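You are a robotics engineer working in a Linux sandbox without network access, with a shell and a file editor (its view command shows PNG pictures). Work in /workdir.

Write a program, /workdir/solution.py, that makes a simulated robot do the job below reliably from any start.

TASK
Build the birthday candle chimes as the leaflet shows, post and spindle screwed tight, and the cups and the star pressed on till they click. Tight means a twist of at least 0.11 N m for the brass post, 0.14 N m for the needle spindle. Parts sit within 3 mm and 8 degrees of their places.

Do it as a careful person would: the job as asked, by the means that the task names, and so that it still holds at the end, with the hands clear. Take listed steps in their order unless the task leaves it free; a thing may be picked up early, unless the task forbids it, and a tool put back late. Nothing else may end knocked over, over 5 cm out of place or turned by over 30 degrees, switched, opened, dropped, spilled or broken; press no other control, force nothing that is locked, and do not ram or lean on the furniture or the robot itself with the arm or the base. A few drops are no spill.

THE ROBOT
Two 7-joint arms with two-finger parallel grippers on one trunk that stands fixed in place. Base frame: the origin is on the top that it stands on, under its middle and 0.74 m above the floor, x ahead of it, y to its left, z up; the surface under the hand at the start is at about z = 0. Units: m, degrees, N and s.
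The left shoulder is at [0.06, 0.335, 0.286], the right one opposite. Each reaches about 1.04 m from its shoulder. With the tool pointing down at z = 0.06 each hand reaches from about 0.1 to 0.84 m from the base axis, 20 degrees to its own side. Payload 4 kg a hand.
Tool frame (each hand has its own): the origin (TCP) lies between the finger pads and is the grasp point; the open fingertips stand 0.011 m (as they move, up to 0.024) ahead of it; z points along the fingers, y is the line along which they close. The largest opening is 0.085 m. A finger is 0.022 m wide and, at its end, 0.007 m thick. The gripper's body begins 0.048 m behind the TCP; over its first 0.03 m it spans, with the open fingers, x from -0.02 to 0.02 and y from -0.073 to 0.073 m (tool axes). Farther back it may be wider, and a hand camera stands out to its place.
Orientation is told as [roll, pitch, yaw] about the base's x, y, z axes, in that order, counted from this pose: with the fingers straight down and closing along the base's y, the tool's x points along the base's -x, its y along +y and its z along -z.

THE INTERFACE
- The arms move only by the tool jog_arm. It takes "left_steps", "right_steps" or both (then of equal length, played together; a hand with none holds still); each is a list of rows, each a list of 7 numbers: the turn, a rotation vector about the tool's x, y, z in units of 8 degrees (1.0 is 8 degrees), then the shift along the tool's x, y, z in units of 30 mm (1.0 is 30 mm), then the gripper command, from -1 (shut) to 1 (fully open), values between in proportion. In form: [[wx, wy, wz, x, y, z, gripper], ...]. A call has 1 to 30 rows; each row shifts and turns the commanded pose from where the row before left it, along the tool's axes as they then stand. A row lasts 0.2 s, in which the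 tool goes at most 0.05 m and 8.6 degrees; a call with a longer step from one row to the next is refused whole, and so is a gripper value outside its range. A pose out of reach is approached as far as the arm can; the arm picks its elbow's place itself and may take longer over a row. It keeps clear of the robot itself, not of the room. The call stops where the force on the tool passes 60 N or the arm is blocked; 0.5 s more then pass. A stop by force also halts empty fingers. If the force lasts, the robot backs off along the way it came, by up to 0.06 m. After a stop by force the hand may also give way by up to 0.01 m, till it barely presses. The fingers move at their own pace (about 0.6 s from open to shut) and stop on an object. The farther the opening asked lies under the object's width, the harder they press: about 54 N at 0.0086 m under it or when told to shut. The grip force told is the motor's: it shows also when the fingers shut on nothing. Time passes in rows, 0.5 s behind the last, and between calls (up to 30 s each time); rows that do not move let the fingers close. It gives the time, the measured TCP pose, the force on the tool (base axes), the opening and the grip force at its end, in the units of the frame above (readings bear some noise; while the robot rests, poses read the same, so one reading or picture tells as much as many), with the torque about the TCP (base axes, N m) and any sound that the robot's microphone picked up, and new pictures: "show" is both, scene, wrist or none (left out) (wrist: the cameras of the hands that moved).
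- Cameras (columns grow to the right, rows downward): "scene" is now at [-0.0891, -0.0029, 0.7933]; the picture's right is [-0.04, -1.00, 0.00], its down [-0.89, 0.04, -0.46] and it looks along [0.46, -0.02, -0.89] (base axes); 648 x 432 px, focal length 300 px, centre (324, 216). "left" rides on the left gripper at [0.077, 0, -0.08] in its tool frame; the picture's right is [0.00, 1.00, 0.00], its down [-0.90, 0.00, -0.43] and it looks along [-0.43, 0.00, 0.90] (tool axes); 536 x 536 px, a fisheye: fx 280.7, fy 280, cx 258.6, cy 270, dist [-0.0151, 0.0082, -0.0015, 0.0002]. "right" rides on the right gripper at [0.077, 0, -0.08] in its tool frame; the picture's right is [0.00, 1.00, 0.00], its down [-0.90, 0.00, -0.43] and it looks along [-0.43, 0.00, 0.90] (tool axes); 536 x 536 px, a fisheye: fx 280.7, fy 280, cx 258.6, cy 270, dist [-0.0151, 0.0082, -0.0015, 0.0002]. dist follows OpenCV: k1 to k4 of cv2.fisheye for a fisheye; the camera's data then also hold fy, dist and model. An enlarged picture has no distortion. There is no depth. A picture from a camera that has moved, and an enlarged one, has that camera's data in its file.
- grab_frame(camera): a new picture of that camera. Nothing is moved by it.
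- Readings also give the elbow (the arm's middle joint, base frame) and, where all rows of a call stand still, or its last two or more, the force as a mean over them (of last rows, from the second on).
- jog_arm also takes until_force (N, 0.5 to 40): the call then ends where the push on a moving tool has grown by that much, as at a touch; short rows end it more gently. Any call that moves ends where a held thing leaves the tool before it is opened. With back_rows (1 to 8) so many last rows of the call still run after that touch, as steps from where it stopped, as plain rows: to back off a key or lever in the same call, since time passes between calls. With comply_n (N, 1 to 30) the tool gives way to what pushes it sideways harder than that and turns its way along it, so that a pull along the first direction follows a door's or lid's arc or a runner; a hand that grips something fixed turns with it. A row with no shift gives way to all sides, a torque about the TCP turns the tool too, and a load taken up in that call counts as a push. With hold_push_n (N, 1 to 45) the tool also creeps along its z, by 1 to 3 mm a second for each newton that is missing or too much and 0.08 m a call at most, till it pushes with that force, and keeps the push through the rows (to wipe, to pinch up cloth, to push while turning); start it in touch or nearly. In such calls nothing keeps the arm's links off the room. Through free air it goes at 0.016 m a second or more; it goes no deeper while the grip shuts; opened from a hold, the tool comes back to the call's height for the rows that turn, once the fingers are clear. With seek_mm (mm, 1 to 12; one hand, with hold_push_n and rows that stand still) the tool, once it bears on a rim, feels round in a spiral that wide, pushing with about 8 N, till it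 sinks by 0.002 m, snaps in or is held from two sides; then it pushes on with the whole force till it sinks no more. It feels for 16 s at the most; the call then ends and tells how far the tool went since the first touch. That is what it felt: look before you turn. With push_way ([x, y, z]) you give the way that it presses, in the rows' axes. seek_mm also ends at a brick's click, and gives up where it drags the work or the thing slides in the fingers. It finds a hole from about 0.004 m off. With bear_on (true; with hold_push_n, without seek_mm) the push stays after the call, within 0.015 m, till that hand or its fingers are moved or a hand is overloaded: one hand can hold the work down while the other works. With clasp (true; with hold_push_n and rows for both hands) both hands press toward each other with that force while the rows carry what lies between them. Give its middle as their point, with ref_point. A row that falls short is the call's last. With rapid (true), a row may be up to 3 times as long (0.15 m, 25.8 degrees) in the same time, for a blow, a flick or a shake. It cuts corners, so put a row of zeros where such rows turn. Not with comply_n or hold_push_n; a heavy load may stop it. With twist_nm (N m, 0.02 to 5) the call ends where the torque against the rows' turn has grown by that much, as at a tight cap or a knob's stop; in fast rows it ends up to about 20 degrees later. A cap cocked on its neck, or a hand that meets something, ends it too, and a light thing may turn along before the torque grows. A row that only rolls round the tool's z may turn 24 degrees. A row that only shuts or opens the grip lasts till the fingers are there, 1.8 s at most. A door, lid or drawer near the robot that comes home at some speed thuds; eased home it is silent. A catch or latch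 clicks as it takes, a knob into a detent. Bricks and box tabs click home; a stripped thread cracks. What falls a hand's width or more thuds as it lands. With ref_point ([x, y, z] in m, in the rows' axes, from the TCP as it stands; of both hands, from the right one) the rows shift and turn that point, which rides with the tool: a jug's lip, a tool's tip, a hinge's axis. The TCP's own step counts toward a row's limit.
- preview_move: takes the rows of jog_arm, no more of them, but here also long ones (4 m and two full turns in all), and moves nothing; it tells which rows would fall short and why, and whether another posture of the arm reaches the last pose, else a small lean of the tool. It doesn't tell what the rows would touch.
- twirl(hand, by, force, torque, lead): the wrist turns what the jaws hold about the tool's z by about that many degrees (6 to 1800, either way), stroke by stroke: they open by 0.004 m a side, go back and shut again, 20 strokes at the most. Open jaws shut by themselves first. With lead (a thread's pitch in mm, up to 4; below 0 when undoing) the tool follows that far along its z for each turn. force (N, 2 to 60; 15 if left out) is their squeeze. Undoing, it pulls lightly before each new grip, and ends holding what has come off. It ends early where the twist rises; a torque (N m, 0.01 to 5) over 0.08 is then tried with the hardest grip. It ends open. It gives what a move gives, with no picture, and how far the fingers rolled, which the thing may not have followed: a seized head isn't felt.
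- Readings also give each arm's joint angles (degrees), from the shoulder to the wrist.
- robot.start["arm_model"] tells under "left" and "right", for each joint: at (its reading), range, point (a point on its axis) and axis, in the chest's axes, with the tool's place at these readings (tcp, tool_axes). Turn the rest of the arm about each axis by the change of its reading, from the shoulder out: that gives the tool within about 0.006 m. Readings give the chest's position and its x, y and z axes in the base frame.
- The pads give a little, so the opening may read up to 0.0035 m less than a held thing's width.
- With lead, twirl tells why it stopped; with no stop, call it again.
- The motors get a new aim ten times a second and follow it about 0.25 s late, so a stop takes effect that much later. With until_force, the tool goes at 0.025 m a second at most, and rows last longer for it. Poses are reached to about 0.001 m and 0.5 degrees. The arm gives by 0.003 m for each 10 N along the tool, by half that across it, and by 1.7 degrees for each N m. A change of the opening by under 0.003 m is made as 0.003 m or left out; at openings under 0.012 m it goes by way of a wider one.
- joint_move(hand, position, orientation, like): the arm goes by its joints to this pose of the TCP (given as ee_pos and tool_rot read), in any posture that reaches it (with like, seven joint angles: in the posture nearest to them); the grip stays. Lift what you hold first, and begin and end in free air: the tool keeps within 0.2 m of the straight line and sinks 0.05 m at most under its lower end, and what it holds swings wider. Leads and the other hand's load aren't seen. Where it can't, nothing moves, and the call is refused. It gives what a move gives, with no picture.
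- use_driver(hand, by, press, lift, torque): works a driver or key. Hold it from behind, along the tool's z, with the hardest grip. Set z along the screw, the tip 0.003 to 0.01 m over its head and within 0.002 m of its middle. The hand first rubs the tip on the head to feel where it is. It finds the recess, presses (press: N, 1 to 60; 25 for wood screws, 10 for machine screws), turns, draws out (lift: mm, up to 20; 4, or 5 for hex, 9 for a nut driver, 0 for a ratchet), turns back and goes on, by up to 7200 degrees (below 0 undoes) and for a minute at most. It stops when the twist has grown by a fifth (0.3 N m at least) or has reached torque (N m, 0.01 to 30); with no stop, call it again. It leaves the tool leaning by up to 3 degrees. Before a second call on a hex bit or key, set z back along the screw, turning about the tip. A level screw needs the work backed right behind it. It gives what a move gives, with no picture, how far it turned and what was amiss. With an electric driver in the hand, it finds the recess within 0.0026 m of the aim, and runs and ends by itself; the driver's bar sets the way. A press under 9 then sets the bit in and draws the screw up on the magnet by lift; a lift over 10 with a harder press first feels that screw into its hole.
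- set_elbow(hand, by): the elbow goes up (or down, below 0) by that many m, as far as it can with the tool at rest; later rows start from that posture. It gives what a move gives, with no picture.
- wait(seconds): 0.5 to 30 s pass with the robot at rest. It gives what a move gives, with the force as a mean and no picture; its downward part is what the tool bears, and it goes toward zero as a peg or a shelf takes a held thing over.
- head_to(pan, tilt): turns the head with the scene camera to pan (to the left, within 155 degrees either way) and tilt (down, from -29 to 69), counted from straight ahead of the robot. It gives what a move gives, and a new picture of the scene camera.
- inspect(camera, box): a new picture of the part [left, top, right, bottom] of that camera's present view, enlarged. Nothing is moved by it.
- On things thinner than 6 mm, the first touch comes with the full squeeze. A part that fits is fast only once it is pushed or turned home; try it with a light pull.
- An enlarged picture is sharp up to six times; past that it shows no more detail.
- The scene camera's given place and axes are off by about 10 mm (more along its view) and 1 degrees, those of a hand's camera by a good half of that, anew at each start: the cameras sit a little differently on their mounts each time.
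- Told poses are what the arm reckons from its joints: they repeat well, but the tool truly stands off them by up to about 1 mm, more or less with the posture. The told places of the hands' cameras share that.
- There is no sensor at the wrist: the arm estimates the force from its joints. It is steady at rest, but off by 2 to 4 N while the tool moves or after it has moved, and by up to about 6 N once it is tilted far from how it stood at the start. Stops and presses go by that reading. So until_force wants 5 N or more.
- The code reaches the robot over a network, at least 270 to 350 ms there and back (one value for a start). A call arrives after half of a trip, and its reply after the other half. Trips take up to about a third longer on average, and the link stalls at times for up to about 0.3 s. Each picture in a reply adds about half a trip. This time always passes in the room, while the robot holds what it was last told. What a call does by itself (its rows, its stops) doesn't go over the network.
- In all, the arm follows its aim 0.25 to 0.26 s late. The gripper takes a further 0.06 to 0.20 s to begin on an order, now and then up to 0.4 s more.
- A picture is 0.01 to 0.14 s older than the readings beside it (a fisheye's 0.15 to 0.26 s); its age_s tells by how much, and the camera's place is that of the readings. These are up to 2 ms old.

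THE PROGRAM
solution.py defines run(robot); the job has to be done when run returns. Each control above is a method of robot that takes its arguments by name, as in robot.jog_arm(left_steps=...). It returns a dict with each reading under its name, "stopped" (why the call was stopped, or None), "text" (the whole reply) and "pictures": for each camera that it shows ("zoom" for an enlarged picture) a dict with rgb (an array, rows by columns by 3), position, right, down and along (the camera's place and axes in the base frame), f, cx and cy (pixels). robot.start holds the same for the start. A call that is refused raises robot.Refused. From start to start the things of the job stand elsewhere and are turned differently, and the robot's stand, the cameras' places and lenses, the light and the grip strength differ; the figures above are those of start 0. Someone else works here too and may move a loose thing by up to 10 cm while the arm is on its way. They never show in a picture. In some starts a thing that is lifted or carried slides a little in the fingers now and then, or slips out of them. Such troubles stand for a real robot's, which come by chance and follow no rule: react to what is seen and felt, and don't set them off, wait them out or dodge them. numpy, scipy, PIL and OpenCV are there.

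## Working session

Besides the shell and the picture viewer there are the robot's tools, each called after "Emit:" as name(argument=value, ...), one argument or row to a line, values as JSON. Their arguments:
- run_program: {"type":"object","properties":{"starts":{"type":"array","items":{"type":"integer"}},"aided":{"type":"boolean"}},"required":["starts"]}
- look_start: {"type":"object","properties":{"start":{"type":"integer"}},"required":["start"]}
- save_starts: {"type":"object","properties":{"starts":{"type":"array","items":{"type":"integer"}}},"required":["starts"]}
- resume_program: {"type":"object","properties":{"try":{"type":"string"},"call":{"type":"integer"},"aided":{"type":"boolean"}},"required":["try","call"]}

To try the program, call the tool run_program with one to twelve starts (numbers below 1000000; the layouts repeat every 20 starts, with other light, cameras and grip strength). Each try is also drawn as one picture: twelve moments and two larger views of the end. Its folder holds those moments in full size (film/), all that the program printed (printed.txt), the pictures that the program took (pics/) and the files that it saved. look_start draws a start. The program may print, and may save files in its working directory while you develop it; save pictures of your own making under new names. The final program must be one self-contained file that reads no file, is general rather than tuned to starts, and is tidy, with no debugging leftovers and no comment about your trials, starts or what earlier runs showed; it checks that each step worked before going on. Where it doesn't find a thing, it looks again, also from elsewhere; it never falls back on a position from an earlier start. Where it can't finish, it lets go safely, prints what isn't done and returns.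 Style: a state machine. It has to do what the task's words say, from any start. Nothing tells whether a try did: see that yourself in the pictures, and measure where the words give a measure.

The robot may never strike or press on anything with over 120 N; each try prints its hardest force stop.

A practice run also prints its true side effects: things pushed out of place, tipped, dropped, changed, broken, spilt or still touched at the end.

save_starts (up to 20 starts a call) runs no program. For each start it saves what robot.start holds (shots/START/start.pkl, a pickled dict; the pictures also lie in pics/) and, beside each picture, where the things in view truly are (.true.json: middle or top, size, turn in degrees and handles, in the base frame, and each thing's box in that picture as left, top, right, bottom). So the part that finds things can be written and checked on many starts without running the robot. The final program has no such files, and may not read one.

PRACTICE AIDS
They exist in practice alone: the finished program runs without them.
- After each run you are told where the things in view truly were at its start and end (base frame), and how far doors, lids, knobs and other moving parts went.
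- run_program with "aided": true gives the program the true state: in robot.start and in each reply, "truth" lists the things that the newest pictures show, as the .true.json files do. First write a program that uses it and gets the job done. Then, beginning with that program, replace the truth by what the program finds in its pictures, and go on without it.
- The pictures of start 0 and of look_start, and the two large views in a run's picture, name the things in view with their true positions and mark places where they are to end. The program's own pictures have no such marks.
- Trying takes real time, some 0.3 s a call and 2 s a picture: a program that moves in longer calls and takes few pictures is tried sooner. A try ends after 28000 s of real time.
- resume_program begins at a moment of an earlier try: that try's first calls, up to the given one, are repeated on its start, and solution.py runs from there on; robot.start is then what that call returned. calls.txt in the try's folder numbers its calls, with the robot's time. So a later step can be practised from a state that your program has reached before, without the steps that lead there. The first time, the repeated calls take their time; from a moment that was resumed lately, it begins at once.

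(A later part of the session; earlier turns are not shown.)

```bash
cd /workdir; cat dev/src/i_job*
```

```text
# The job

State = Enum("State", "CALIBRATE SURVEY CHOOSE FIND PLAN APPROACH PICK CARRY INSERT SET_DOWN CHECK "
                      "PRESS SCREW TIGHTEN REVIEW INSPECT RECOVER FINISH DONE")

SEEN = 0.36  # the least score of a fit that shows a part to be there
SEARCH_ORDER = BRACKET, WHEEL, POST, CANDLE, BELL, CUP, SPINDLE, STAR
STANCES = (-95, 15, 0.27), (-30, -8, 0.27), (30, 0, 0.19), (95, 15, 0.27)  # yaw, lean and distance of a camera
RELAY = 5  # what it costs to lay a part elsewhere first
STROKE, ADVANCE = 270, 0.75 * MM  # how far the wrist rolls at a time, and how far either thread goes in that
SLIPS = [  # the odds of a slip, its mm and degrees along the tool's axes, and how many mm away to look for it
    (0, [1, 0.3, 0.7], [0.7, 3, 0.7], 3), (-0.11, [3, 0.4, 3], [5, 5, 5], 5), (-0.15, [5, 0.4, 5], [1, 15, 1], 8)]
YAWS = range(-90, 90, 6)  # by how much the base may have turned when it was pushed
TRIES = 24  # rounds without progress after which the job is given up


class Job:
    """The state machine. Each state is a method that does its work and names the next state."""

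    def __init__(self, robot):
        self.robot = robot
        self.arms = Arm(robot, "left"), Arm(robot, "right")
        self.things, self.cards = [], np.zeros((0, 3))
        self.base = self.part = self.seat = self.chosen = self.lay = self.picked = None
        self.views = []
        self.surveys = self.tries = self.progress = 0

    def run(self):
        state = State.CALIBRATE
        while state is not State.DONE:
            try:
                state = getattr(self, state.name.lower())()
            except (Trouble, self.robot.Refused) as trouble:
                print(f"{state.name.lower()}: {trouble}")
                self.tries += 1
                state = State.RECOVER if self.tries < TRIES else State.FINISH

    # What is known

    def of_kind(self, kind):
        return [thing for thing in self.things if thing.kind is kind]

    def others(self, part):
        return [thing for thing in self.things if thing is not part and thing is not self.arm.load]

    def around(self, part=None):
        return Surroundings(self.others(part), self.cards)

    def assembly(self):
        return [self.base, *(thing for thing in self.things if thing.seat)]

    def shift_assembly(self, old, new):
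        """Moves the base and all that is on it, as one of these things was seen to have moved."""
        for thing in self.assembly():
            thing.pose = new @ inv(old) @ thing.pose

    def correct(self, thing, pose):
        """Takes in where a thing of the assembly was seen: the base may have slid, and the thing may have turned."""
        self.shift_assembly(HERE, frame((apply(pose, thing.kind.shape.middle) - thing.middle) * [1, 1, 0]))
        if thing.kind.period:
            thing.pose = frame(thing.pose[:3, 3], rot("z", heading(pose[:, 0])))

    def refit(self, thing, views, shift, tilt):
        """Fits a thing of the assembly. The wheel and the star are free to turn."""
        prior = known_to(shift, [tilt, tilt, 6 if thing.kind.period else 0.1], lever=thing.middle - thing.pose[:3, 3])
        others = [other for other in self.things if other is not thing]
        return max((fit(thing.kind.shape, thing.pose @ turned("z", yaw), prior, views, others)
                    for yaw in ((0, -15, 15) if thing.kind in (WHEEL, STAR) else (0,))), key=lambda found: found.score)

    def sits(self, part, view):
        found = self.refit(part, [view], 1.5, 3)
        off = apply(found.pose, part.kind.shape.middle) - part.middle
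        return found.score > SEEN and norm(off) < 3 * MM and angle(found.pose[:3, 2], Z) < 8

    def free_seats(self, step):
        seats = [Seat(step, carrier, n) for carrier in self.of_kind(step.carrier) for n in range(len(step.places))]
        return [seat for seat in seats if seat not in [thing.seat for thing in self.things]]

    def in_place(self, step):
        return [part for part in self.of_kind(step.kind) if part.seat and (part.fast or not step.hold)]

    # Getting about

    def use(self, arm):
        """Changes to that arm, after parking the other."""
        if arm is not self.arm:
            self.go(self.arm.home)
            self.arm = arm

    def go(self, *goals):
        return self.arm.travel(goals, self.around().coarse)

    def sight(self, y):
        """Looks over a stretch of the table from high above."""
        self.go(frame([0.283, y, 0.33]) @ turned("z", 180) @ DOWN)
        views = [self.arm.look([x, y + aside, 0], 0.28) for x in (0.2, 0.45) for aside in (-0.125, 0.125)]
        return Sight(views, np.array([0.33, y]), 0.27)

    def watch(self, thing, distance, lean, earlier=()):
        """Takes the camera to where it sees the thing well, and from another side than in the earlier views."""
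        arm, spot, around = self.arm, thing.middle, self.around()
        bodies = [(other.kind.shape, other.pose) for other in self.others(thing)]
        tools = np.array([arm.vantage(spot, distance + more, 0, yaw, lean)
                          for more in (0, 0.06, 0.12) for yaw in TURNS])
        eyes, marks = (tools @ arm.camera)[:, :3, 3], thing.points[::len(thing.points) // 20]
        gaps = np.minimum(arm.hand.gaps(tools, around.coarse), around.wall - arm.ahead(tools))
        costs = (arm.strain(tools) + crowding((gaps - 0.015) / 0.02) + 10 * (norm(eyes - spot, axis=1) - distance)
                 + [4 * hidden(marks, eye, bodies).mean() for eye in eyes])
        for view in earlier:
            costs += crowding(0.01 + angle(eyes - spot, view.eye - spot) / 60)
        self.go(*easiest(arm, tools, costs))

    def close_up(self, thing):
        return self.arm.look(thing.middle, max(0.07, 2.5 * thing.kind.shape.radius))

    def bases(self):
        """Looks for the base over the middle of the table, then to either side. Yields its poses and views."""
        for y in 0, 0.2, -0.2:
            for base, views in discover(BASE, 1, BASE.rests, [self.sight(y)], []):
                yield frame(base.pose[:3, 3] * [1, 1, 0], rot("z", heading(base.pose[:, 0]))), views
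        raise Trouble("the base is not to be seen")

    def find_base(self):
        for pose, views in self.bases():
            self.shift_assembly(HERE, frame((pose - self.base.pose)[:3, 3]))
            if self.follow_base(views, 12, YAWS):
                return

    def follow_base(self, views, shift, yaws=range(-12, 13, 6)):
        """Finds the base with all that is on it, up to so many mm from where it is expected. Tells if it is there."""
        shape, prior = joined(self.assembly()), known_to([shift, shift, 0.01], [0.01, 0.01, 4])
        load = [self.arm.load] if self.arm.load else []
        fits = [fit(shape, self.base.pose @ turned("z", yaw), prior, views, load, shift * MM) for yaw in yaws]
        best = max(fits, key=lambda found: found.score - apart(found.pose, self.base.pose)[1] / 2000)
        if best.score > SEEN:
            self.shift_assembly(self.base.pose, best.pose)
        return best.score > SEEN

    def confirm(self, part, views):
        """Makes sure that the part sits in its place. If the views do not show that, it looks from other sides."""
        closer = []
        while not any(self.sits(part, view) for view in closer[-1:] or views):
            if len(closer) == 3:
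                self.part, part.pose, part.seat = part, self.refit(part, closer, 6, 15).pose, None
                raise Trouble(f"the {part.kind.name} does not sit in its place")
            self.watch(part, 0.2, 35, closer)
            self.follow_base([self.arm.look(self.base.middle, 0.22)], 8)
            closer.append(self.close_up(part))

    def take_hold(self, grip, options):
        """Puts the open hand round the seated part, at the best of the poses that the options give for an arm.

        Gives the tool's pose in the part's frame.
        """
        part, offers = self.part, [(arm, *options(arm)) for arm in self.arms]
        arm, tools, costs = min(offers, key=lambda offer: offer[2].min() + (offer[0] is not self.arm))
        self.use(arm)
        goals = easiest(arm, tools, costs)
        arm.open_to(grip.opening)
        grasp = inv(part.pose) @ goals[self.go(*(goal @ at(0, 0, -NEAR) for goal in goals))]
        found = self.refit(part, [self.close_up(part)], [2, 2, 0.7], 1)
        if found.score < SEEN - 0.1:
            raise Trouble(f"the {part.kind.name} is not where it was")
        self.correct(part, found.pose)
        self.reach_in(part.pose @ grasp)
        return grasp

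    def from_above(self, arm):
        hold = self.part.seat.step.hold
        tools = self.part.pose @ [from_the_top(hold, turn) for turn in hold.turns]
        return tools, self.around(self.part).costs(arm, hold, tools)

    def reach_in(self, tool):
        """Goes the last stretch to a part, gently."""
        arm = self.arm
        if arm.feel(tool @ at(0, 0, -0.7 * NEAR), tool, pace=2.5, force=8):
            if apart(arm.pose, tool)[0] > 3.5:
                raise Trouble("the fingers met something on their way")
            arm.move(raised(arm.pose, 0.7 * MM))

    def release(self):
        self.arm.let_go(self.arm.width + ROOM)
        self.arm.back_off()

    # States that look

    def calibrate(self):
        """Learns from pictures of the base how each hand's camera sits."""
        self.use(self.arms[1])
        self.base = Thing(BASE, next(self.bases())[0])
        self.things = [self.base]
        for arm in reversed(self.arms):
            if not arm.calibrated:
                self.use(arm)
                spot, views = self.base.middle, []
                for yaw, lean, distance in STANCES:
                    yaw += heading(arm.shoulder - spot)
                    self.go(*(arm.vantage(spot, distance + 0.02 + more, 15, yaw, lean) for more in (0, 0.05, 0.1)))
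                    views.append(arm.look(spot, 0.21))
                error, pose, scores = calibration(views, self.base.pose)
                if min(scores) < SEEN:
                    raise Trouble("the pictures of the base do not agree")
                arm.camera, arm.calibrated, self.base.pose = arm.camera @ error, True, pose
        return State.SURVEY

    def searches(self, kind):
        """The ways of lying to look for: at first only as in the kit, later also others, by turns last and first."""
        if not self.surveys:
            return [kind.usual]
        return [kind.usual, kind.rests] if self.surveys % 2 else [kind.rests, kind.usual]

    def survey(self):
        """Looks over the whole table for the parts that are not known, each time from other places."""
        shift = (0, 0.1, -0.1)[self.surveys % 3]
        sights = []
        for y in (0.16, 0.48, -0.48, -0.16)[::self.arm.sign]:
            self.use(self.arms[y < 0])
            sights.append(self.sight(y + shift))
        self.cards = np.vstack([sight.card_points() for sight in sights])
        for kind in SEARCH_ORDER:
            for rests in self.searches(kind):
                missing = kind.count - len(self.of_kind(kind))
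                for part, views in discover(kind, missing, rests, sights, self.things) if missing else []:
                    part.pose = locate(kind, part.pose, views, self.things).pose
                    self.things.append(part)
            if not self.surveys:
                self.things += holders(kind, self.of_kind(kind), sights, self.things)
        self.surveys += 1
        return State.CHOOSE

    def find(self):
        """Looks down on the part and its neighbours, for they may have been moved."""
        part, kind = self.part, self.part.kind
        self.watch(part, 0.26, 0)
        wide = self.arm.look(part.middle, 0.32)
        for other in self.others(part):
            if other.kind.grip and not other.seat and norm((other.middle - part.middle)[:2]) < 0.13:
                found = locate(other.kind, other.pose, [wide], [t for t in self.others(other) if t is not part])
                other.pose = found.pose if found.score > SEEN else other.pose
        sights, others, fits = [Sight([wide], part.middle, 0.17)], self.others(part), []
        strayed = part.failures or self.surveys > 1
        fallen_in = [Thing(kind, raised(seat.pose, seat.step.loose * MM)) for seat in self.free_seats(self.seat.step)]
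        guesses = [part, *(thing for thing in fallen_in if norm((thing.middle - part.middle)[:2]) < 0.03)]
        for rests in kind.usual, *([rest] for rest in kind.rests if rest not in kind.usual):
            guesses += [thing for thing, _ in discover(kind, 1, rests, sights, others)]
            for guess in guesses[len(fits):]:
                view = self.close_up(guess)
                fits.append((locate(kind, guess.pose, [view], others), view))
            found, view = max(fits, key=lambda option: option[0].score)
            if found.score > SEEN + 0.1 and not strayed:
                break
        if found.score < SEEN:
            self.things.remove(part)
            raise Trouble(f"no {kind.name} lies where one was expected")
        part.pose, self.views = found.pose, [view]
        return State.PLAN

    def check(self):
        """Looks whether the part that was just let go sits in its place."""
        self.confirm(self.part, [self.close_up(self.part)])
        return State.CHOOSE

    def review(self):
        """Looks where the base stands, after anything that may have moved it."""
        self.watch(self.base, 0.3, 0)
        if not self.follow_base([self.arm.look(self.base.middle, 0.26)], 8, YAWS):
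            self.find_base()
        return State.CHOOSE

    def inspect(self):
        """Looks the finished chimes over from three sides."""
        views = []
        for _ in range(3):
            self.watch(self.of_kind(SPINDLE)[0], 0.3, 45, views)
            views.append(self.arm.look(self.base.middle + 0.1 * Z, 0.28))
        self.follow_base(views, 4)
        for part in self.assembly()[1:]:
            if not part.fast:
                self.confirm(part, views)
        return State.FINISH

    # States that decide

    def delay(self, arm, part):
        """How late the part's turn comes with that arm. The part at hand and any that lies on the base come first."""
        span = max(norm((thing.middle - arm.shoulder)[:2]) for thing in (part, self.base))
        urgent = part is self.part or norm((part.middle - self.base.middle)[:2]) < 0.085
        return span + 0.08 * (arm is not self.arm) + 2 * (len(part.failures) // 3) - urgent

    def choose(self):
        """Takes up the first of the leaflet's steps that is not done."""
        progress = sum(bool(thing.seat) + thing.fast for thing in self.things)
        self.tries = 0 if progress > self.progress else self.tries + 1
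        self.progress, self.chosen = max(progress, self.progress), None
        if self.tries >= TRIES:
            return State.FINISH
        for step in STEPS:
            for part in self.of_kind(step.kind):
                if part.seat and step.hold and not part.fast:
                    self.part = part
                    return State.SCREW if step.twist else State.PRESS
            seats, loose = self.free_seats(step), [part for part in self.of_kind(step.kind) if not part.seat]
            if seats and not loose:
                return State.SURVEY
            if seats:
                arm, self.part = min(itertools.product(self.arms, loose), key=lambda pair: self.delay(*pair))
                self.seat = max(seats, key=lambda seat: norm(seat.pose[:3, 3] - arm.shoulder))
                self.use(arm)
                return State.FIND
        return State.INSPECT

    def options(self, around):
        """The plans for the part, the best first. Those that only lay it elsewhere come after the good ones."""
        def cost(plan):
            return (plan.cost + (plan.arm is not self.arm) + (plan.place is None) * (RELAY + 2 * part.moves)
                    + 1.5 * sum(alike(failure, plan.grasp) for failure in part.failures))

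        part = self.part
        direct = sorted((plan for arm in self.arms for plan in plans(arm, part, self.seat, around)), key=cost)
        good, poor = [plan for plan in direct if cost(plan) <= RELAY], [plan for plan in direct if cost(plan) > RELAY]
        yield from good
        yield from sorted(poor + [plan for arm in self.arms for plan in pinches(arm, part, around)], key=cost)

    def plan(self):
        """Chooses the arm and the grasp."""
        part, around = self.part, self.around(self.part)
        for plan in self.options(around):
            self.use(plan.arm)
            goals = [part.pose @ plan.grasp] + [plan.place] * (plan.place is not None)
            if all(plan.arm.route(goal, around.coarse) for goal in goals):
                self.chosen = plan
                return State.APPROACH
        self.arm.cramped = True
        if self.tries > 3:
            self.things.remove(part)
        raise Trouble(f"there is no way to grasp the {part.kind.name}")

    # States that move a part

    def approach(self):
        """Stops short of the part and looks again, from close by."""
        part, plan, arm, others = self.part, self.chosen, self.arm, self.others(self.part)
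        arm.open_to(plan.grip.opening)
        self.go(part.pose @ plan.grasp @ at(0, 0, -NEAR))
        self.views.append(self.close_up(part))
        rough = locate(part.kind, part.pose, self.views, others).pose
        prior = known_to([1, 1, 0.3], 1, lever=part.middle - rough[:3, 3])
        found = fit(part.kind.shape, rough, prior, self.views[-1:], others, 2 * MM)
        if found.score < SEEN:
            raise Trouble(f"the {part.kind.name} is no longer there")
        part.pose = found.pose
        if np.isfinite(self.around(part).costs(arm, plan.grip, (part.pose @ plan.grasp)[None])[0]):
            return State.PICK
        if len(self.views) > 3:
            raise Trouble(f"the {part.kind.name} is hard to get at")
        return State.PLAN

    def pick(self):
        """Grips the part and lifts it clear."""
        part, plan, arm = self.part, self.chosen, self.arm
        self.reach_in(part.pose @ plan.grasp)
        arm.close_on(plan.grip)
        self.lay, self.picked = righted(part, plan.grip, plan.grasp), arm.pose
        arm.take(part, plan.grasp)
        for either in self.arms:
            either.snapped = False
        arm.move(raised(arm.pose, LIFT), pace=6)
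        return State.SET_DOWN if plan.place is None else State.CARRY

    def carry(self):
        """Brings the part over its seat, and makes sure on the way that the base still stands where it did."""
        part, seat, arm = self.part, self.seat, self.arm
        for last in False, True:
            tools = np.array([seat.pose @ turned("z", turn) @ inv(arm.held) for turn in TURNS[spins(part.kind)]])
            costs = self.around().costs(arm, self.chosen.grip, raised(tools, (seat.step.loose + 2) * MM))
            top = max(thing.points[:, 2].max() for thing in self.assembly())
            height = max(top + 0.015 - seat.pose[2, 3], (seat.step.entry + 25) * MM, 0.06 * (seat.carrier is self.base))
            self.go(*(raised(goal, height) for goal in easiest(arm, tools, costs)))
            if last or self.follow_base([arm.look(seat.carrier.middle, 0.22)], 8):
                return State.INSERT
            self.find_base()

    def look_at_load(self):
        """Sees how the part sits in the fingers: as it was taken, or turned or slid between the pads."""
        part, arm, options = self.part, self.arm, []
        view, lever = self.close_up(part), apply(arm.pose, 0.018 * Z) - part.pose[:3, 3]
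        for odds, shift, turn, reach in SLIPS:
            found = fit(part.kind.shape, part.pose, known_to(shift, turn, arm.pose, lever), [view], reach=reach * MM)
            options.append((odds + found.score, found))
        found = max(options, key=lambda option: option[0])[1]
        if found.score < SEEN:
            raise Trouble(f"the {part.kind.name} has shifted in the fingers")
        part.pose, arm.held = found.pose, inv(arm.pose) @ found.pose

    def aim(self):
        """Sees just where the part's carrier stands, unless too little of it shows. Gives the part's seated pose."""
        part, seat, carrier = self.part, self.seat, self.seat.carrier
        wobble = 2 if carrier.kind in (BRACKET, WHEEL) else 0.2
        found, pose = self.refit(carrier, [self.close_up(carrier)], [2, 2, 0.5], wobble), seat.pose
        if found.score > SEEN - 0.1 and norm(apply(found.pose, carrier.kind.shape.middle) - carrier.middle) < 3 * MM:
            self.correct(carrier, found.pose)
            pose = found.pose @ seat.step.places[seat.number]
        spin = heading((inv(pose) @ tipped(part.pose, part.pose[:3, 2], Z))[:, 0])
        return pose @ turned("z", spin - wrap(spin, 90) * bool(part.kind.period))

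    def insert(self):
        """Lowers the part into its seat by touch.

        A part that catches on the rim feels round for the way in. The spindle always does, as it enters by so little,
        and the star never, as it would tip out of the fingers. Further tries aim a little farther and nearer, for
        distance is what the camera tells worst.
        """
        part, seat, step, arm = self.part, self.seat, self.seat.step, self.arm
        caught = (step.loose + max(2.5, 0.35 * (step.entry - step.loose))) * MM
        for farther in 0, 1.3, -1.3, 2.5:
            arm.move(raised(arm.pose, (seat.pose - part.pose)[2, 3] + (step.entry + 15) * MM), pace=15)
            self.look_at_load()
            pose = self.aim()
            tool = frame(farther * MM * np.cross(arm.pose[:3, 1], Z)) @ pose @ inv(arm.held)
            arm.settle(raised(tool, (step.entry + 3) * MM))
            arm.feel(raised(tool, (step.loose - 4) * MM))
            if part.kind is SPINDLE or (part.kind is not STAR and (part.pose - pose)[2, 3] > caught):
                arm.push(8, seek_mm=3)
            if (part.pose - pose)[2, 3] < caught and norm((part.pose - pose)[:2, 3]) < 6 * MM:
                yaw = heading((pose if part.kind.period else seat.pose)[:, 0])
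                arm.load, part.seat = None, seat
                part.pose = frame(seat.pose[:3, 3] + step.loose * MM * Z, rot("z", yaw))
                self.release()
                return State.CHECK
        raise Trouble(f"the {part.kind.name} does not go in")

    def set_down(self):
        """Lays the held part down in the open, to take it up in a better way, or else back where it was."""
        arm = self.arm
        self.part = arm.load
        self.part.moves += 1
        goals = lay_downs(arm, self.arms, self.lay, self.seat, self.around()) + [self.picked]
        goal = goals[self.go(*(raised(goal, 0.02) for goal in goals))]
        arm.feel(raised(goal, -3 * MM))
        self.release()
        return State.REVIEW

    # States that fasten a part

    def clicked(self):
        return any(arm.snapped for arm in self.arms)

    def press(self):
        """Presses the part down harder and harder till it clicks. A cup that was not heard is tried with a pull."""
        part, hold = self.part, self.part.seat.step.hold
        self.take_hold(hold, self.from_above)
        arm = self.arm
        arm.close_on(hold)
        idle = arm.force[2]
        for force in 12, 22, 32, 45:
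            if not self.clicked():
                arm.push(force)
        if not self.clicked():
            arm.feel(raised(arm.pose, -4 * MM), pace=0.7, force=8)
        arm.ease(idle)
        part.fast = self.clicked()
        if not part.fast and part.kind is CUP:
            part.fast = arm.feel(raised(arm.pose, 4 * MM), pace=0.7, force=5)
            arm.feel(raised(arm.pose, -5 * MM), pace=0.7, force=10)
        if part.fast:
            part.pose[2, 3] = part.seat.pose[2, 3]
        if part.kind is STAR:
            self.square_star()
        self.release()
        if not part.fast:
            raise Trouble(f"the {part.kind.name} did not click")
        return State.CHOOSE

    def square_star(self):
        """Turns the held star, and the wheel with it, to stand along the bracket."""
        star, arm = self.part, self.arm
        turn = wrap(heading(self.of_kind(BRACKET)[0].pose[:, 0]) - heading(star.pose[:, 0]), 180)
        if abs(arm.roll - turn) > 160:
            turn -= math.copysign(180, turn)
        arm.jog(arm.rolls(-turn))
        for thing in star, star.seat.carrier:
            thing.pose = thing.pose @ turned("z", turn)

    def screw(self):
        """Runs the part down what is left of its thread, in long strokes with a grip that slips when it is down.

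        The hand bears down meanwhile, so that the base stays.
        """
        part, hold = self.part, self.part.seat.step.hold
        strokes = round((part.pose - part.seat.pose)[2, 3] / ADVANCE)
        if strokes:
            grasp = self.take_hold(hold, self.from_above)
            arm = self.arm
            for _ in range(strokes):
                arm.jog(arm.rolls(-STROKE / 2 - arm.roll))
                arm.move(frame((part.pose @ grasp)[:3, 3], tipped(arm.pose, arm.pose[:3, 2], -Z)[:3, :3]))
                arm.close_on(hold)
                arm.jog([arm.row(shift=(0, 0, 4))] + arm.rolls(STROKE + np.degrees(1 / hold.width)))
                arm.open_to(hold.opening)
                part.pose = raised(part.pose, -ADVANCE)
            arm.move(arm.pose @ at(0, 0, -60), pace=15)
        return State.TIGHTEN

    def tighten(self):
        """Turns the part by its collar till the twist is well over what is asked."""
        part, step = self.part, self.part.seat.step
        grip, (tools, costs) = replace(step.kind.grip, squeeze=9), grasps(step.kind, (0, 25, 30, 35))

        def strokes(arm):
            spots = self.around(part).costs(arm, grip, part.pose @ tools, costs)
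            return part.pose @ tools, np.mean([np.roll(spots, turns, 0) for turns in range(4)], 0)

        grasp = self.take_hold(grip, strokes)
        arm, idle = self.arm, []
        for _ in range(4):
            for turn in range(0, 13, 3):
                arm.move(part.pose @ turned("z", -turn) @ grasp)
                idle.append(arm.twist_about(part.middle))
            arm.close_on(grip)
            part.fast = self.twists(np.mean(idle) + step.twist + 0.13)
            if part.fast:
                self.release()
                return State.REVIEW
            arm.open_to(grip.opening)
            arm.move(*(part.pose @ turned("z", -turn) @ grasp for turn in range(40, -1, -8)))
        part.pose = raised(part.pose, ADVANCE)
        raise Trouble(f"the {part.kind.name} still turns")

    def twists(self, torque):
        """Turns the held part in small steps, bearing down so that the base stays. Tells if the torque is reached."""
        arm, axis, readings, reached = self.arm, self.part.middle, [], False
        arm.lift(-2.5 * MM)
        while len(readings) < (6 if reached else 12):
            arm.wheel_about(axis, 3)
            readings.append(arm.twist_about(axis))
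            reached |= sum(readings[-3:]) / 3 > torque and len(readings) >= 3
        arm.lift(2.5 * MM)
        return reached

    # States that end

    def recover(self):
        """Gets the hand clear and free, then lets the job go on from what is known."""
        arm, part = self.arm, self.part
        arm.note(self.robot.wait(seconds=1))
        if self.chosen:
            part.failures.append(self.chosen.grasp)
            self.chosen = None
        if arm.load:
            arm.attempt(raised(arm.pose, LIFT), pace=8)
            return State.SET_DOWN
        if arm.squeeze > 4:
            arm.open_to(arm.width + ROOM)
        if part and not part.seat:
            height = (part.points[:, 2] - ground(self.things, part.points)).min()
            part.pose = raised(part.pose, -height * (height > 0.02))
        arm.rise(min(arm.pose[2, 3] + 0.05, 0.3), self.around().coarse)
        return State.REVIEW if all(arm.calibrated for arm in self.arms) else State.CALIBRATE

    def finish(self):
        """Lets go, takes the hand away and tells what is not done."""
        arm = self.arm
        with contextlib.suppress(Trouble, self.robot.Refused):
            if arm.load:
                arm.feel(raised(arm.pose, -arm.pose[2, 3]), pace=3)
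        with contextlib.suppress(Trouble, self.robot.Refused):
            if arm.squeeze > 4:
                self.release()
        with contextlib.suppress(Trouble, self.robot.Refused):
            self.go(arm.home)
        for step in STEPS:
            missing = step.kind.count - len(self.in_place(step))
            if missing:
                print(f"Not done: {step.kind.name}, {missing} of {step.kind.count}.")
        return State.DONE


def run(robot):
    Job(robot).run()
```

```bash
cd /workdir; cat dev/src/g_hand* dev/src/h_plan*
```

```text
# The hands

NEAR = 35  # how many mm short of a part the hand stops for a last look
LIFT = 0.03  # how far a part is lifted straight up before it is carried


class Trouble(Exception):
    """Something did not go as planned."""


class Cramped(Trouble):
    """An arm has no room to go on."""


def fingertip(opening):
    """How many mm the fingertips stand ahead of the TCP."""
    return np.interp(opening, [21, 38, 60, 85], [23.5, 22.7, 19.1, 10.9])


class Hand:
    """Boxes in the tool's frame that hold the hand between two openings, its load and all that is behind them.

    A box is given by its least and greatest x, its least and greatest y to either side, and its front.
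    """

    def __init__(self, closed, opened, load=None):
        inner, outer, tip = closed / 2, opened / 2, fingertip(closed)
        boxes = [(-11, 11, inner, outer + 7.5, tip), (-7.5, 7.5, inner, outer + 14, tip - 6.5),
                 (-14, 14, inner, outer + 32, tip - 38), (-22, 22, -77, 77, -46),
                 (-58, 102, -20, 20, -78), (-42, 42, -42, 42, -95), (-47, 82, -52, 52, -126)]
        self.boxes = np.array(boxes, np.float32) * MM
        if load is not None:
            (left, _, _), (right, side, front) = load.min(0), np.maximum(load, load * [1, -1, 1]).max(0)
            self.boxes = np.vstack([self.boxes, np.float32([left, right, -side, side, front])])
        self.corners = np.array([(x, side * y, box[4]) for box in self.boxes
                                 for x in box[:2] for y in box[2:4] for side in (1, -1)])

    def corners_at(self, tools):
        return self.corners @ np.swapaxes(tools[..., :3, :3], -1, -2) + tools[..., None, :3, 3]

    def gaps(self, tools, points):
        """For each pose of the tool, how far the nearest of the points lies outside the boxes."""
        gaps, points = [], np.float32(points.T)
        for some in np.array_split(np.float32(tools), len(tools) // 20 + 1):
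            x, y, z = np.moveaxis(np.swapaxes(some[:, :3, :3], 1, 2) @ (points - some[:, :3, 3:]), 1, 0)
            y = np.abs(y)
            outside = (functools.reduce(np.maximum, (x0 - x, x - x1, y0 - y, y - y1, z - front))
                       for x0, x1, y0, y1, front in self.boxes)
            gaps.append(np.maximum(functools.reduce(np.minimum, outside), -0.41 - z).min(1, initial=1))
        return np.concatenate(gaps)

    def way_up(self, tool, obstacles):
        """The pose, or one behind it, from which the hand rises best clear of things, and the gap that it keeps."""
        backs = np.array([tool @ at(0, 0, -distance) for distance in range(0, 101 if tool[2, 2] > -0.998 else 1, 20)])
        columns = np.array([[raised(pose, height) for height in np.arange(0, 0.2, 0.02)] for pose in backs])
        gaps = self.gaps(columns.reshape(-1, 4, 4), obstacles).reshape(len(backs), -1)
        gaps = np.minimum(gaps.min(1), np.minimum.accumulate(gaps[:, 0] - min(gaps[0, 0] - 0.008, 0)))
        best = np.minimum(gaps, 0.008).argmax()
        return backs[best], gaps[best]

    def hides(self, points, eye):
        hidden = np.zeros(len(points), bool)
        for (x0, x1, y0, y1, front), side in itertools.product(self.boxes[:4], (1, -1)):
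            near, far, _ = through_box(points, eye, np.array([x0 - MM, side * (y0 - MM / 2), -0.08]),
                                       np.array([x1 + MM, side * (y1 + MM), front + MM]))
            hidden |= far > near
        return hidden


def crowding(margin):
    """No cost from a margin of 1 upward, and an endless one where there is no margin."""
    return np.where(margin > 0, 2 * (1 - np.minimum(margin, 1)) ** 2, np.inf)


def lean_and_yaw(tool):
    lean = swing(-Z, tool[:3, 2])
    return lean, heading(Rotation.from_rotvec(-lean).apply(-tool[:3, 0]))


def stepped(start, end, shift, turn):
    """Poses on the straight way to the end, at most so many mm and degrees apart."""
    twist, (far, round_) = between(start, end), apart(start, end)
    count = max(1, math.ceil(far / shift), math.ceil(round_ / turn))
    return [nudge(start, twist * k / count) for k in range(1, count + 1)]


class Arm:
    UPPER, FORE, HAND = 0.421, 0.3145, 0.3095
    CRUISE = 0.125  # the least height of the hand and its load on their way
    AHEAD = 0.58  # how far ahead they swing at most, unless they start or end farther

    def __init__(self, robot, side):
        self.robot, self.side, self.sign = robot, side, 1 if side == "left" else -1
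        self.shoulder = np.array([0.06, 0.335 * self.sign, 0.286])
        self.home = frame([0.24, 0.71 * self.sign, 0.36]) @ turned("z", 180) @ DOWN
        self.opening, self.load, self.held = 85, None, None
        self.snapped = self.cramped = self.calibrated = False
        self.note(robot.start)
        self.lens = robot.start["pictures"][side]
        axes = Rotation.from_matrix(np.transpose([self.lens[axis] for axis in ("right", "down", "along")]))
        self.camera = inv(self.pose) @ frame(self.lens["position"], axes.as_matrix())

    def note(self, reply):
        """Takes in a reply's readings."""
        def reading(name):
            return np.array(reply[f"{self.side}_{name}"], float)

        self.pose = frame(reading("ee_pos"), rot("xyz", reading("tool_rot"))) @ DOWN
        self.width, self.squeeze = reading("width") / MM, reading("finger_force")
        self.force, self.torque = reading("contact_force"), reading("ft_torque")
        self.swivel, self.roll = self.sign * reading("joint angles")[[2, 6]]
        self.snapped |= bool(re.search(r"heard:.*(snap|click)", reply.get("text", "")))
        if self.load:
            self.load.pose = self.pose @ self.held
            if self.squeeze < 4 or self.width < self.opening + 0.5:
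                lost, self.load = self.load, None
                raise Trouble(f"the {lost.kind.name} has left the fingers")

    def close_on(self, grip):
        self.open_to(grip.width - grip.squeeze)
        if self.squeeze < 5 or abs(self.width - grip.width) > 3:
            width = self.width
            self.open_to(grip.opening)
            raise Trouble(f"the fingers closed to {width:.0f} mm instead of {grip.width:.0f} mm")

    def take(self, part, grasp):
        """Counts the part as held. Closing has centred it between the fingers."""
        self.load, self.held = part, inv(grasp)
        self.held[[0, 2], 3] += (inv(self.pose) @ part.pose @ grasp)[[0, 2], 3]

    @property
    def hand(self):
        return Hand(self.width, self.width, apply(self.held, self.load.kind.shape.points) if self.load else None)

    # Moving

    def row(self, turn=(0, 0, 0), shift=(0, 0, 0), opening=None):
        grip = (self.opening if opening is None else opening) / 42.5 - 1
        return [float(value) for value in (*np.divide(turn, 8), *np.divide(shift, 30), grip)]

    def rows(self, path, shift, turn):
        poses = [self.pose]
        for end in path:
            poses += stepped(poses[-1], end, shift, turn)
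        twists = (between(HERE, inv(a) @ b) for a, b in zip(poses, poses[1:]))
        return [self.row(np.degrees(twist[3:]), twist[:3] / MM) for twist in twists]

    def jog(self, rows, **options):
        """Plays the rows. Tells why they were stopped, if they were."""
        for first in range(0, len(rows), 30):
            reply = self.robot.jog_arm(**{f"{self.side}_steps": rows[first:first + 30]}, **options)
            self.note(reply)
            if "out of reach" in reply["text"] or "leant on" in reply["text"]:
                self.cramped = True
                raise Cramped(f"the {self.side} arm has no room to go on")
            if reply["stopped"]:
                return reply["stopped"]
        return None

    def move(self, *path, pace=46):
        stopped = self.jog(self.rows(path, pace, 8.3))
        if not stopped and max(apart(self.pose, path[-1])) > 3:
            stopped = self.jog(self.rows(path[-1:], pace, 8.3))
        if stopped or max(apart(self.pose, path[-1])) > 5:
            raise Trouble(f"the {self.side} hand did not get there: {stopped or 'it fell short'}")

    def settle(self, goal):
        """Goes to a goal close by, and once more if it misses by much."""
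        self.move(goal, pace=8)
        if norm(between(self.pose, goal)[:2]) > 0.35 * MM:
            self.move(goal)

    def feel(self, *path, pace=1.5, force=6):
        """Goes along the path till the tool touches something. Tells whether it did."""
        return bool(self.jog(self.rows(path, pace, 2), until_force=force))

    def rolls(self, degrees):
        count = math.ceil(abs(degrees) / 23.9)
        return [self.row(turn=(0, 0, degrees / count)) for _ in range(count)]

    def lift(self, height):
        self.jog(self.rows([raised(self.pose, height)], 8, 8))

    def wheel_about(self, axis, degrees):
        """Turns the tool clockwise about an upright axis through the point, from wherever it stands."""
        self.jog(self.rows([frame(axis) @ turned("z", -degrees) @ frame(-axis) @ self.pose], 30, 8))

    def push(self, force, **options):
        """Presses straight down."""
        self.jog([self.row()] * 5, hold_push_n=force, push_way=(-self.pose[2, :3]).tolist(), **options)

    def ease(self, force):
        """Rises till the tool presses down with little more than that force."""
        for _ in range(3):
            if self.force[2] > force + 5:
                self.lift(0.25 * MM * (self.force[2] - force))

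    def open_to(self, opening):
        if opening != self.opening:
            self.opening = min(opening, 85)
            self.jog([self.row()])

    def let_go(self, opening):
        self.load = None
        self.open_to(opening)

    def back_off(self):
        self.move(self.pose @ at(0, 0, -NEAR), pace=12)

    def twist_about(self, axis):
        """The torque on the resting tool about an upright axis through the point."""
        return (self.torque + np.cross(self.pose[:3, 3] - axis, self.force))[2]

    # Finding the way

    def wrist(self, tools):
        return tools[..., :3, 3] - self.HAND * tools[..., :3, 2] - self.shoulder

    def ahead(self, tools):
        """How far ahead of the robot the hand or the wrist stands at each pose of the tool."""
        wrist = self.wrist(tools) + self.shoulder
        return np.maximum(self.hand.corners_at(tools)[..., 0].max(-1), wrist[..., 0] + 0.05)

    def wrist_angles(self, tools):
        """How far the wrist is bent and rolled when the elbow is up."""
        wrist = self.wrist(tools)
        reach, way = norm(wrist, axis=-1, keepdims=True), unit(wrist)
        along = (self.UPPER ** 2 - self.FORE ** 2 + reach ** 2) / (2 * reach)
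        up = np.sqrt(np.maximum(self.UPPER ** 2 - along ** 2, 0))
        forearm = wrist - along * way - up * unit(Z - way * way[..., 2:])
        hinge = np.cross(tools[..., :3, 2], forearm)
        return angle(forearm, tools[..., :3, 2]), heading([(hinge * tools[..., :3, k]).sum(-1) for k in (1, 0)])

    def strain(self, tools):
        """How awkward each pose of the tool is for the arm; endless where it is out of reach."""
        wrist, (bend, roll) = self.wrist(tools), self.wrist_angles(tools)
        reach, out = norm(wrist, axis=-1), wrist[..., 0] + 1j * self.sign * wrist[..., 1]
        to_other_shoulder = abs(out * np.clip((-0.67j / out).real, 0, 1) + 0.67j)
        margins = [(reach - 0.25) / 0.06, (0.73 - reach) / 0.07, (112 - bend) / 25, bend / 30, (165 - abs(roll)) / 45,
                   (abs(out) - 0.04) / 0.12, (out.real + np.maximum(out.imag - 0.1, 0)) / 0.15,
                   (to_other_shoulder - 0.11) / 0.09]
        return crowding(np.array(margins)).sum(0)

    def effort(self, tools):
        """The strain of working at each pose, which includes coming down to it."""
        above = tools.copy()
        above[..., 2, 3] = np.maximum(tools[..., 2, 3] + 0.06, 0.17)
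        return (self.strain(tools) + self.strain(above)) / 2

    def arc(self, start, end, turn, via_upright):
        """Poses at cruising height or over it that carry the wrist round the shoulder, while the tool turns so far."""
        (lean, yaw), (last_lean, _) = lean_and_yaw(start), lean_and_yaw(end)
        first, last = (complex(*self.wrist(pose)[:2]) for pose in (start, end))
        poses = []
        for share in np.linspace(0, 1, 11):
            weights = np.clip(np.array([1 - share, share]) * (1 + via_upright) - via_upright, 0, 1)
            leaning = Rotation.from_rotvec(weights @ [lean, last_lean]).as_matrix()
            pose = frame(turn=leaning @ rot("z", yaw + share * turn)) @ DOWN
            wrist = first * (last / first) ** share
            pose[:3, 3] = self.shoulder + [wrist.real, wrist.imag, 0] + self.HAND * pose[:3, 2]
            pose[2, 3] = start[2, 3] + share * (end[2, 3] - start[2, 3])
            poses.append(pose)
        poses = np.array(poses)
        ahead = self.ahead(poses)
        poses[:, 0, 3] -= (ahead - max(self.AHEAD, ahead[0], ahead[-1])).clip(0)
        poses[:, 2, 3] += (self.CRUISE - self.hand.corners_at(poses)[..., 2].min(-1)).clip(0)
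        return poses

    def best_arc(self, start, end):
        """The arc that strains the arm least and keeps the wrist's roll in range."""
        def cost(option):
            poses, turn, via_upright = option
            rolls = np.unwrap(self.wrist_angles(np.concatenate([[self.pose], poses, [end]]))[1], period=360)
            beyond = np.abs(self.roll + rolls - rolls[0]).max() - 150
            return np.minimum(self.strain(poses), 6).mean() + max(beyond, 0) / 15 + abs(turn) / 900 + 0.5 * via_upright

        least = wrap(lean_and_yaw(end)[1] - lean_and_yaw(start)[1])
        ways = itertools.product((least, least + 360, least - 360), (False, True))
        return min(((self.arc(start, end, *way), *way) for way in ways), key=cost)[0]

    def ways(self, goal, obstacles):
        """Poses that lead up, over the things and down to the goal: first at one height, then as low as they can."""
        hand, tall = self.hand, obstacles[obstacles[:, 2] > 0.09]
        start, end = (hand.way_up(pose, obstacles)[0] for pose in (self.pose, goal))
        low = self.best_arc(start, end)
        for stretch in (low[k:k + 2] for k in range(len(low) - 1)):
            for height in np.arange(0.1, 0.44, 0.02):
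                stretch[:, 2, 3] = np.maximum(stretch[:, 2, 3], height)
                if hand.gaps(np.array([stretch[0], *stepped(*stretch, 25, 12)]), tall).min() > 0.015:
                    break
        level = [raised(pose, max(0, low[1:-1, 2, 3].max() - pose[2, 3])) for pose in low]
        for arc in level, low:
            path = [self.pose]
            for pose in start, *arc, end, goal:
                if max(apart(path[-1], pose)) > 12 or pose is goal:
                    path.append(pose)
            yield path[1:]

    def attempt(self, *path, pace=30):
        """Goes along the path as far as the arm has room. Tells whether that was all the way."""
        with contextlib.suppress(Cramped):
            self.jog(self.rows(path, pace, 8.3))
< truncated lines 305-331 >
... arm can go it."""
        if self.cramped or abs(self.swivel) > 55 and not self.load:
            self.unwind(goal, obstacles)
        for path in self.ways(goal, obstacles):
            with contextlib.suppress(self.robot.Refused):
                preview = self.robot.preview_move(**{f"{self.side}_steps": self.rows(path, 1000, 90)})
                if "every row is in reach" in preview["text"]:
                    return path
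        return None

    def travel(self, goals, obstacles):
        """Goes to the first of the goals that it can reach, and tells which that is."""
        for _ in range(2):
            for number, goal in enumerate(goals):
                path = self.route(goal, obstacles)
                if path:
                    self.move(*path)
                    return number
            self.cramped = True
        raise Trouble(f"the {self.side} arm finds no way there")

    # Looking

    def vantage(self, spot, distance, slant, yaw, lean=0):
        """The tool's pose from which the camera sees the spot so far off and so many degrees toward the fingers."""
        seen = self.camera[:3, 3] + distance * rot("y", -slant) @ Z
        return frame(spot) @ turned("yz", [-lean, yaw]) @ DOWN @ frame(-seen)

    def look(self, spot, span):
        """An enlarged picture of what lies about the spot."""
        local = apply(inv(self.pose @ self.camera), spot)
        rays = (local[:2] + ring(span / 2 * math.sqrt(2), [45, 135, 225, 315])) / max(local[2], 0.02)
        radii = np.arctan(norm(rays, axis=1, keepdims=True)) * self.lens["f"]
        pixels = unit(rays) * radii + (self.lens["cx"], self.lens["cy"])
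        size = min(self.lens["rgb"].shape[:2])
        half = int(np.clip(np.abs(pixels - pixels.mean(0)).mean(), size / 12, size / 2))
        column, row = np.clip(pixels.mean(0), half, size - half).astype(int).tolist()
        reply = self.robot.inspect(camera=self.side, box=[column - half, row - half, column + half, row + half])
        picture = reply["pictures"]["zoom"]
        return View(picture["rgb"], self.pose @ self.camera, picture["f"], (picture["cx"] - 0.5, picture["cy"] - 0.5),
                    [(Hand(self.width, self.width), self.pose)])


# Planning grasps

Plan = namedtuple("Plan", "cost arm grip grasp place")
Plan.__doc__ = """How to pick a part up: the tool's pose in the part's frame, and at the seat if it can go there."""
SLANTS = -60, -52, -45, -30, -15, 0, 15, 30, 45, 52, 60, 68, 75, 90
OVERTURNED = 105  # the tilt from which a part is set upright before it goes to its seat


def grasp(grip, turn, slant, across, depth):
    """The tool's pose in a part's frame.

    The tool is turned about the part's axis and slanted from it. The middle of the gripped
    stretch lies so many mm across the pads and so deep between them.
    """
    return (at(0, 0, (grip.low + grip.high) / 2) @ turned("yz", [slant, turn]) @ DOWN
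            @ at(-across, 0, depth - fingertip(grip.width)))


def from_the_top(grip, turn):
    return grasp(grip, turn, 0, 0, (grip.high - grip.low) / 2)


@functools.cache
def grasps(kind, slants):
    """The tool's poses in the part's frame by turn and style, and what each costs for being a poor hold."""
    grip, points = kind.grip, kind.shape.points
    stretch = np.linspace(grip.low, grip.high, 20)[:, None] * MM * Z
    styles, costs = [], []
    for slant, across, depth in itertools.product(slants, (0, -4, 4, -7, 7, -9, 9), (-1, 0.5, 2, 3, 4.5, 6, 8, 12)):
        style = grasp(grip, 0, slant, across, depth)
        x, _, z = apply(inv(style), stretch).T / MM
        inset = np.minimum(11 - np.abs(x), fingertip(grip.width) - z)
        covered = np.clip(inset / 4, 0, 1).mean() * max(1, (grip.high - grip.low) / 16)
        if covered > 0.3:
            styles.append(style)
            costs.append(2 * max(0, 1 - covered) + (across / 12) ** 2 + 0.3 * (slant < 0))
    tools = np.array([turned("z", turn) for turn in TURNS])[:, None] @ styles
    hand, gaps = Hand(grip.width + 6, grip.opening), np.full(tools.shape[:2], -1.0)
    for row, turn in enumerate(TURNS):
        if turn in grip.turns:
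            own = apply(turned("z", -turn), points)
            own[np.abs(own[:, 1]) < (grip.width / 2 + 0.3) * MM, 1] = 0
            gaps[row] = hand.gaps(np.array(styles), own) if kind.period or not row else gaps[0]
    return tools, costs + crowding((gaps - 0.3 * MM) / (2 * MM))


class Surroundings:
    """What the hand has to keep clear of."""

    def __init__(self, things, cards):
        self.things = things
        points = np.vstack([np.zeros((0, 3)), *(thing.points for thing in things)])
        self.sides = np.array([points[:, 1].min(initial=0) - 0.02, points[:, 1].max(initial=0) + 0.02])
        self.wall = cards[:, 0].min(initial=0.55) + 0.2
        self.points = np.vstack([points[points[:, 2] > 2 * MM], cards])
        self.coarse = self.points[np.unique(np.round(self.points / 0.008), axis=0, return_index=True)[1]]

    def near(self, spot):
        """The points that a hand at the spot could meet: all close ones, and fewer of the tall far ones."""
        distances = norm(self.coarse - spot, axis=1)
        far = (distances > 0.05) & (distances < 0.45) & (self.coarse[:, 2] > max(0.026, spot[2] - 0.04))
        return np.vstack([self.points[norm(self.points - spot, axis=1) < 0.055], self.coarse[far]])

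    def costs(self, arm, grip, tools, costs=0):
        """What it costs to have the hand on a part at each of the poses; endless where it cannot be.

        Nothing is known of the table beyond the kit's sides, so the hand keeps high there if it can.
        """
        hand, lean = grip.hand, angle(tools[..., :3, 2], -Z)
        corners = hand.corners_at(tools)
        beyond = np.maximum(self.sides[0] - corners[..., 1], corners[..., 1] - self.sides[1]) * (corners[..., 2] < 0.14)
        costs = (costs + arm.effort(tools) + np.where(lean < 80, (lean / 50) ** 2, np.inf)
                 + crowding((self.wall - 0.06 - (arm.wrist(tools) + arm.shoulder)[..., 0]) / 0.08)
                 + (beyond.max(-1).clip(0) / 0.05) ** 2 + ((0.08 - corners[..., 0].min(-1)).clip(0) / 0.05) ** 2)
        gaps = corners[..., 2].min(-1)
        hopeful = (gaps > 0) & np.isfinite(costs)
        if hopeful.any():
            spot = apply(tools[hopeful][costs[hopeful].argmin()], 0.015 * Z)
            heights = corners[hopeful][..., 2] - ground(self.things, corners[hopeful])
            gaps[hopeful] = np.minimum(heights.min(-1), hand.gaps(tools[hopeful], self.near(spot)))
        return costs + crowding(hopeful * (gaps - 0.7 * MM) / (3.5 * MM))

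    def hemmed_in(self, grip, tool):
        """What it costs that there is little room to come down to the tool's pose, or to lift a part from it."""
        gap = min(grip.hand.way_up(pose, self.coarse)[1] for pose in (tool @ at(0, 0, -NEAR), raised(tool, LIFT)))
        return np.clip((0.006 - gap) / 0.003, 0, 6)


def alike(tools, tool):
    """Which of the poses are turned nearly as the one."""
    return (tools[..., :3, :3] * tool[:3, :3]).sum((-1, -2)) > 1 + 2 * math.cos(math.radians(25))


def best_apart(costs, tools, count):
    """The indices of up to so many cheap poses, no two of them turned nearly alike."""
    costs = costs.copy()
    for _ in range(count):
        best = np.unravel_index(costs.argmin(), costs.shape)
        if np.isfinite(costs[best]):
            yield best
            costs[alike(tools, tools[best])] = np.inf


def easiest(arm, tools, costs):
    """The few best of the tool's poses. Of two that cost the same, the one with less rolling comes first."""
    return [tools[best] for best in best_apart(costs + abs(arm.wrist_angles(tools)[1] - arm.roll) / 300, tools, 4)]


def spins(kind):
    """Which turns about its axis a part may have in its seat."""
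    return TURNS % 90 == 0 if kind.period else TURNS >= 0


def levelled(part):
    """The part's pose. A turned part is taken to lie with its y axis level."""
    axis = part.pose[:3, 2]
    return part.pose if part.kind.period else frame(part.pose[:3, 3], rot("yz", [angle(axis, Z), heading(axis)]))


def plans(arm, part, seat, around):
    """Grasps that suit both where the part lies and its seat, and some that only serve to lay it elsewhere."""
    grip, (tools, costs) = part.kind.grip, grasps(part.kind, SLANTS)
    picks, places = levelled(part) @ tools, raised(seat.pose, seat.step.loose * MM) @ tools
    picking = around.costs(arm, grip, picks, costs)
    placing = around.costs(arm, grip, places, np.where(np.isfinite(picking.min(0)), 0, np.inf))
    first, last = arm.wrist_angles(picks)[1], arm.wrist_angles(places)[1]
    both = picking[:, None] + placing + (abs(first - arm.roll)[:, None] + abs(last - first[:, None])) / 400
    turns = np.arange(len(TURNS))
    both[~spins(part.kind)[turns - turns[:, None]]] = np.inf
    for turn, style in best_apart(both.min(1), picks, 4):
        costs = both[turn, :, style]
        pick, place = picks[turn, style], places[costs.argmin(), style]
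        cost = costs.min() + around.hemmed_in(grip, pick) + around.hemmed_in(grip, place)
        yield Plan(cost, arm, grip, inv(part.pose) @ pick, place)
    for best in best_apart(picking, picks, 3):
        yield Plan(picking[best] + around.hemmed_in(grip, picks[best]), arm, grip, inv(part.pose) @ picks[best], None)


def righted(part, grip, grasp):
    """How a part is turned as it is laid down: as it lay or, if it is overturned, as upright as the hand can get it."""
    if part.tilt < OVERTURNED:
        return part.pose[:3, :3]
    ups = rot("yz", list(itertools.product(range(120, 181, 5), TURNS))) @ Z @ grasp[:3, :3].T
    lowest = (part.kind.shape.points @ ups.T).min(0)
    clear = (grip.hand.corners_at(grasp) @ ups.T).min(0) > lowest + 2 * MM
    return tipped(HERE, ups[(ups[:, 2] + 2 * clear).argmax()], Z)[:3, :3]


def pinch(tip, points):
    """The width and the tool's pose for fingertips there, and how poor the hold is. None if the pads would not hold."""
    x, y, z = apply(inv(tip), points).T / MM
    met, near = (abs(x) < 8) & (z < -1.5), (abs(x) < 13) & (z < 1)
    if not met.any() or not 10 < np.ptp(y[near]) < min(np.ptp(y[met]) + 1, 70):
        return None
    low, high = y[met].min(), y[met].max()
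    contacts = [np.c_[x, z][met & (abs(y - side) < 0.8)] for side in (low, high)]
    first, second = (contact.mean(0) for contact in contacts)
    skew, depth = norm(first - second) / (high - low), min(-contact[:, 1].min() for contact in contacts)
    tool = tip @ at(0, (low + high) / 2, -fingertip(high - low))
    poor = 3 / depth + 6 * skew + ((first + second)[0] / 16) ** 2 + 3 * (np.ptp(y[near]) - (high - low))
    return (high - low, tool, poor) if skew < 0.25 else None


def pinches(arm, part, around):
    """Grasps wherever the pads meet a part from opposite sides. They serve to lay it elsewhere."""
    points, span, found = part.points, int(part.kind.shape.radius / MM / 3) + 3, []
    for lean in (45, -45, 55, -55) * bool(part.tilt > OVERTURNED + 30) + (0, 25, -25, 40, -40):
        for turn in TURNS + heading(part.pose[:, 2]):
            foot = frame([*part.middle[:2], points[:, 2].min()]) @ turned("z", turn)
            if np.isinf(arm.effort(foot @ turned("y", lean) @ DOWN @ at(0, 0, -28))):
                continue
            for across, height in itertools.product(3 * np.arange(-span, span + 1), (2.5, 5, 9, 14.5, 17)):
                hold = pinch(foot @ at(across, 0, height + abs(lean) / 6) @ turned("y", lean) @ DOWN, points)
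                if hold:
                    grip, tool = Grip(hold[0], 4), hold[1]
                    cost = around.costs(arm, grip, tool[None], hold[2] + (across / 25) ** 2 + height % 12 / 10)[0]
                    if part.tilt > OVERTURNED and np.isfinite(cost):
                        cost += max(0, angle(righted(part, grip, inv(part.pose) @ tool)[:, 2], Z) - 55) / 12
                    found.append(Plan(cost, arm, grip, inv(part.pose) @ tool, None))
        if any(plan.cost < 4 for plan in found):
            break
    if found:
        for best, in best_apart(np.array([plan.cost for plan in found]), np.array([plan.grasp for plan in found]), 4):
            plan = found[best]
            yield plan._replace(cost=plan.cost + around.hemmed_in(plan.grip, part.pose @ plan.grasp))


def retakes(arms, lying, seat, around):
    """For a part that lies in the open: an arm, a pose of its tool on the part that suits the seat, and the cost."""
    grip, (tools, costs) = lying.kind.grip, grasps(lying.kind, SLANTS)
    picks = levelled(lying) @ tools
    lowest = grip.hand.corners_at(picks)[..., 2].min(-1)
    costs = costs + crowding((lowest - 0.7 * MM) / (3.5 * MM)) + (angle(picks[..., :3, 2], -Z) / 50) ** 2
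    for arm in arms:
        placing = around.costs(arm, grip, seat.pose @ tools[spins(lying.kind)], np.where(costs.min(0) < 9, 0, np.inf))
        for best in best_apart(costs + placing.min(0), picks, 3):
            yield arm, picks[best], (costs + placing.min(0))[best]


def open_spots(radius, around):
    """Level spots among the kit with room for a part of that radius, and what each costs for being crowded."""
    spots = np.mgrid[0.18:0.46:0.03, around.sides[0] + 0.06:around.sides[1] - 0.06:0.03, :1].reshape(3, -1).T
    rims = ground(around.things, spots[:, None] + np.c_[ring(radius + 0.015, TURNS), 0 * TURNS])
    spots[:, 2] = rims[:, 0]
    spots = spots[(np.ptp(rims, axis=1) == 0) & (spots[:, 2] < 0.02)]

    def room(height):
        offsets = (around.coarse - spot for spot in spots)
        return np.array([norm(off[off[:, 2] > height, :2], axis=1).min(initial=1) for off in offsets])

    return spots, crowding((room(0.002) - radius) / 0.04) + 2 * crowding(room(0.12) / 0.14)


def lay_downs(arm, arms, turn, seat, around):
    """Poses of the tool that put the held part, so turned, down where and so heading that it is easy to take up."""
    kind, hold = arm.load.kind, Grip(arm.width)
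    spots, costs = open_spots(kind.shape.radius, around)
    places = np.array([frame(spot) for spot in spots]).reshape(-1, 1, 4, 4) @ [turned("z", yaw) for yaw in TURNS]
    tool = resting(kind, turn, 0) @ inv(arm.held)
    tools = places @ raised(tool, max(0, -hold.hand.corners_at(tool)[:, 2].min()))
    lying = Thing(kind, resting(kind, nearest_rest(kind, frame(turn=turn))[:3, :3], 0))
    again = list(retakes(arms, lying, seat, around))
    rough = functools.reduce(np.minimum, (cost + other.effort(places @ pick) for other, pick, cost in again), 20)
    hopeful = np.argsort((rough + costs[:, None] + arm.effort(tools)).min(1))[:25]

    def retaking(poses):
        costs = (around.costs(other, kind.grip, poses @ raised(pick, 5 * MM), cost) for other, pick, cost in again)
        return functools.reduce(np.minimum, costs, 20)

    costs = [costs[k] + around.costs(arm, hold, raised(tools[k], 4 * MM)) + retaking(places[k]) for k in hopeful]
    return easiest(arm, tools[hopeful], np.array(costs)) if costs else []
```

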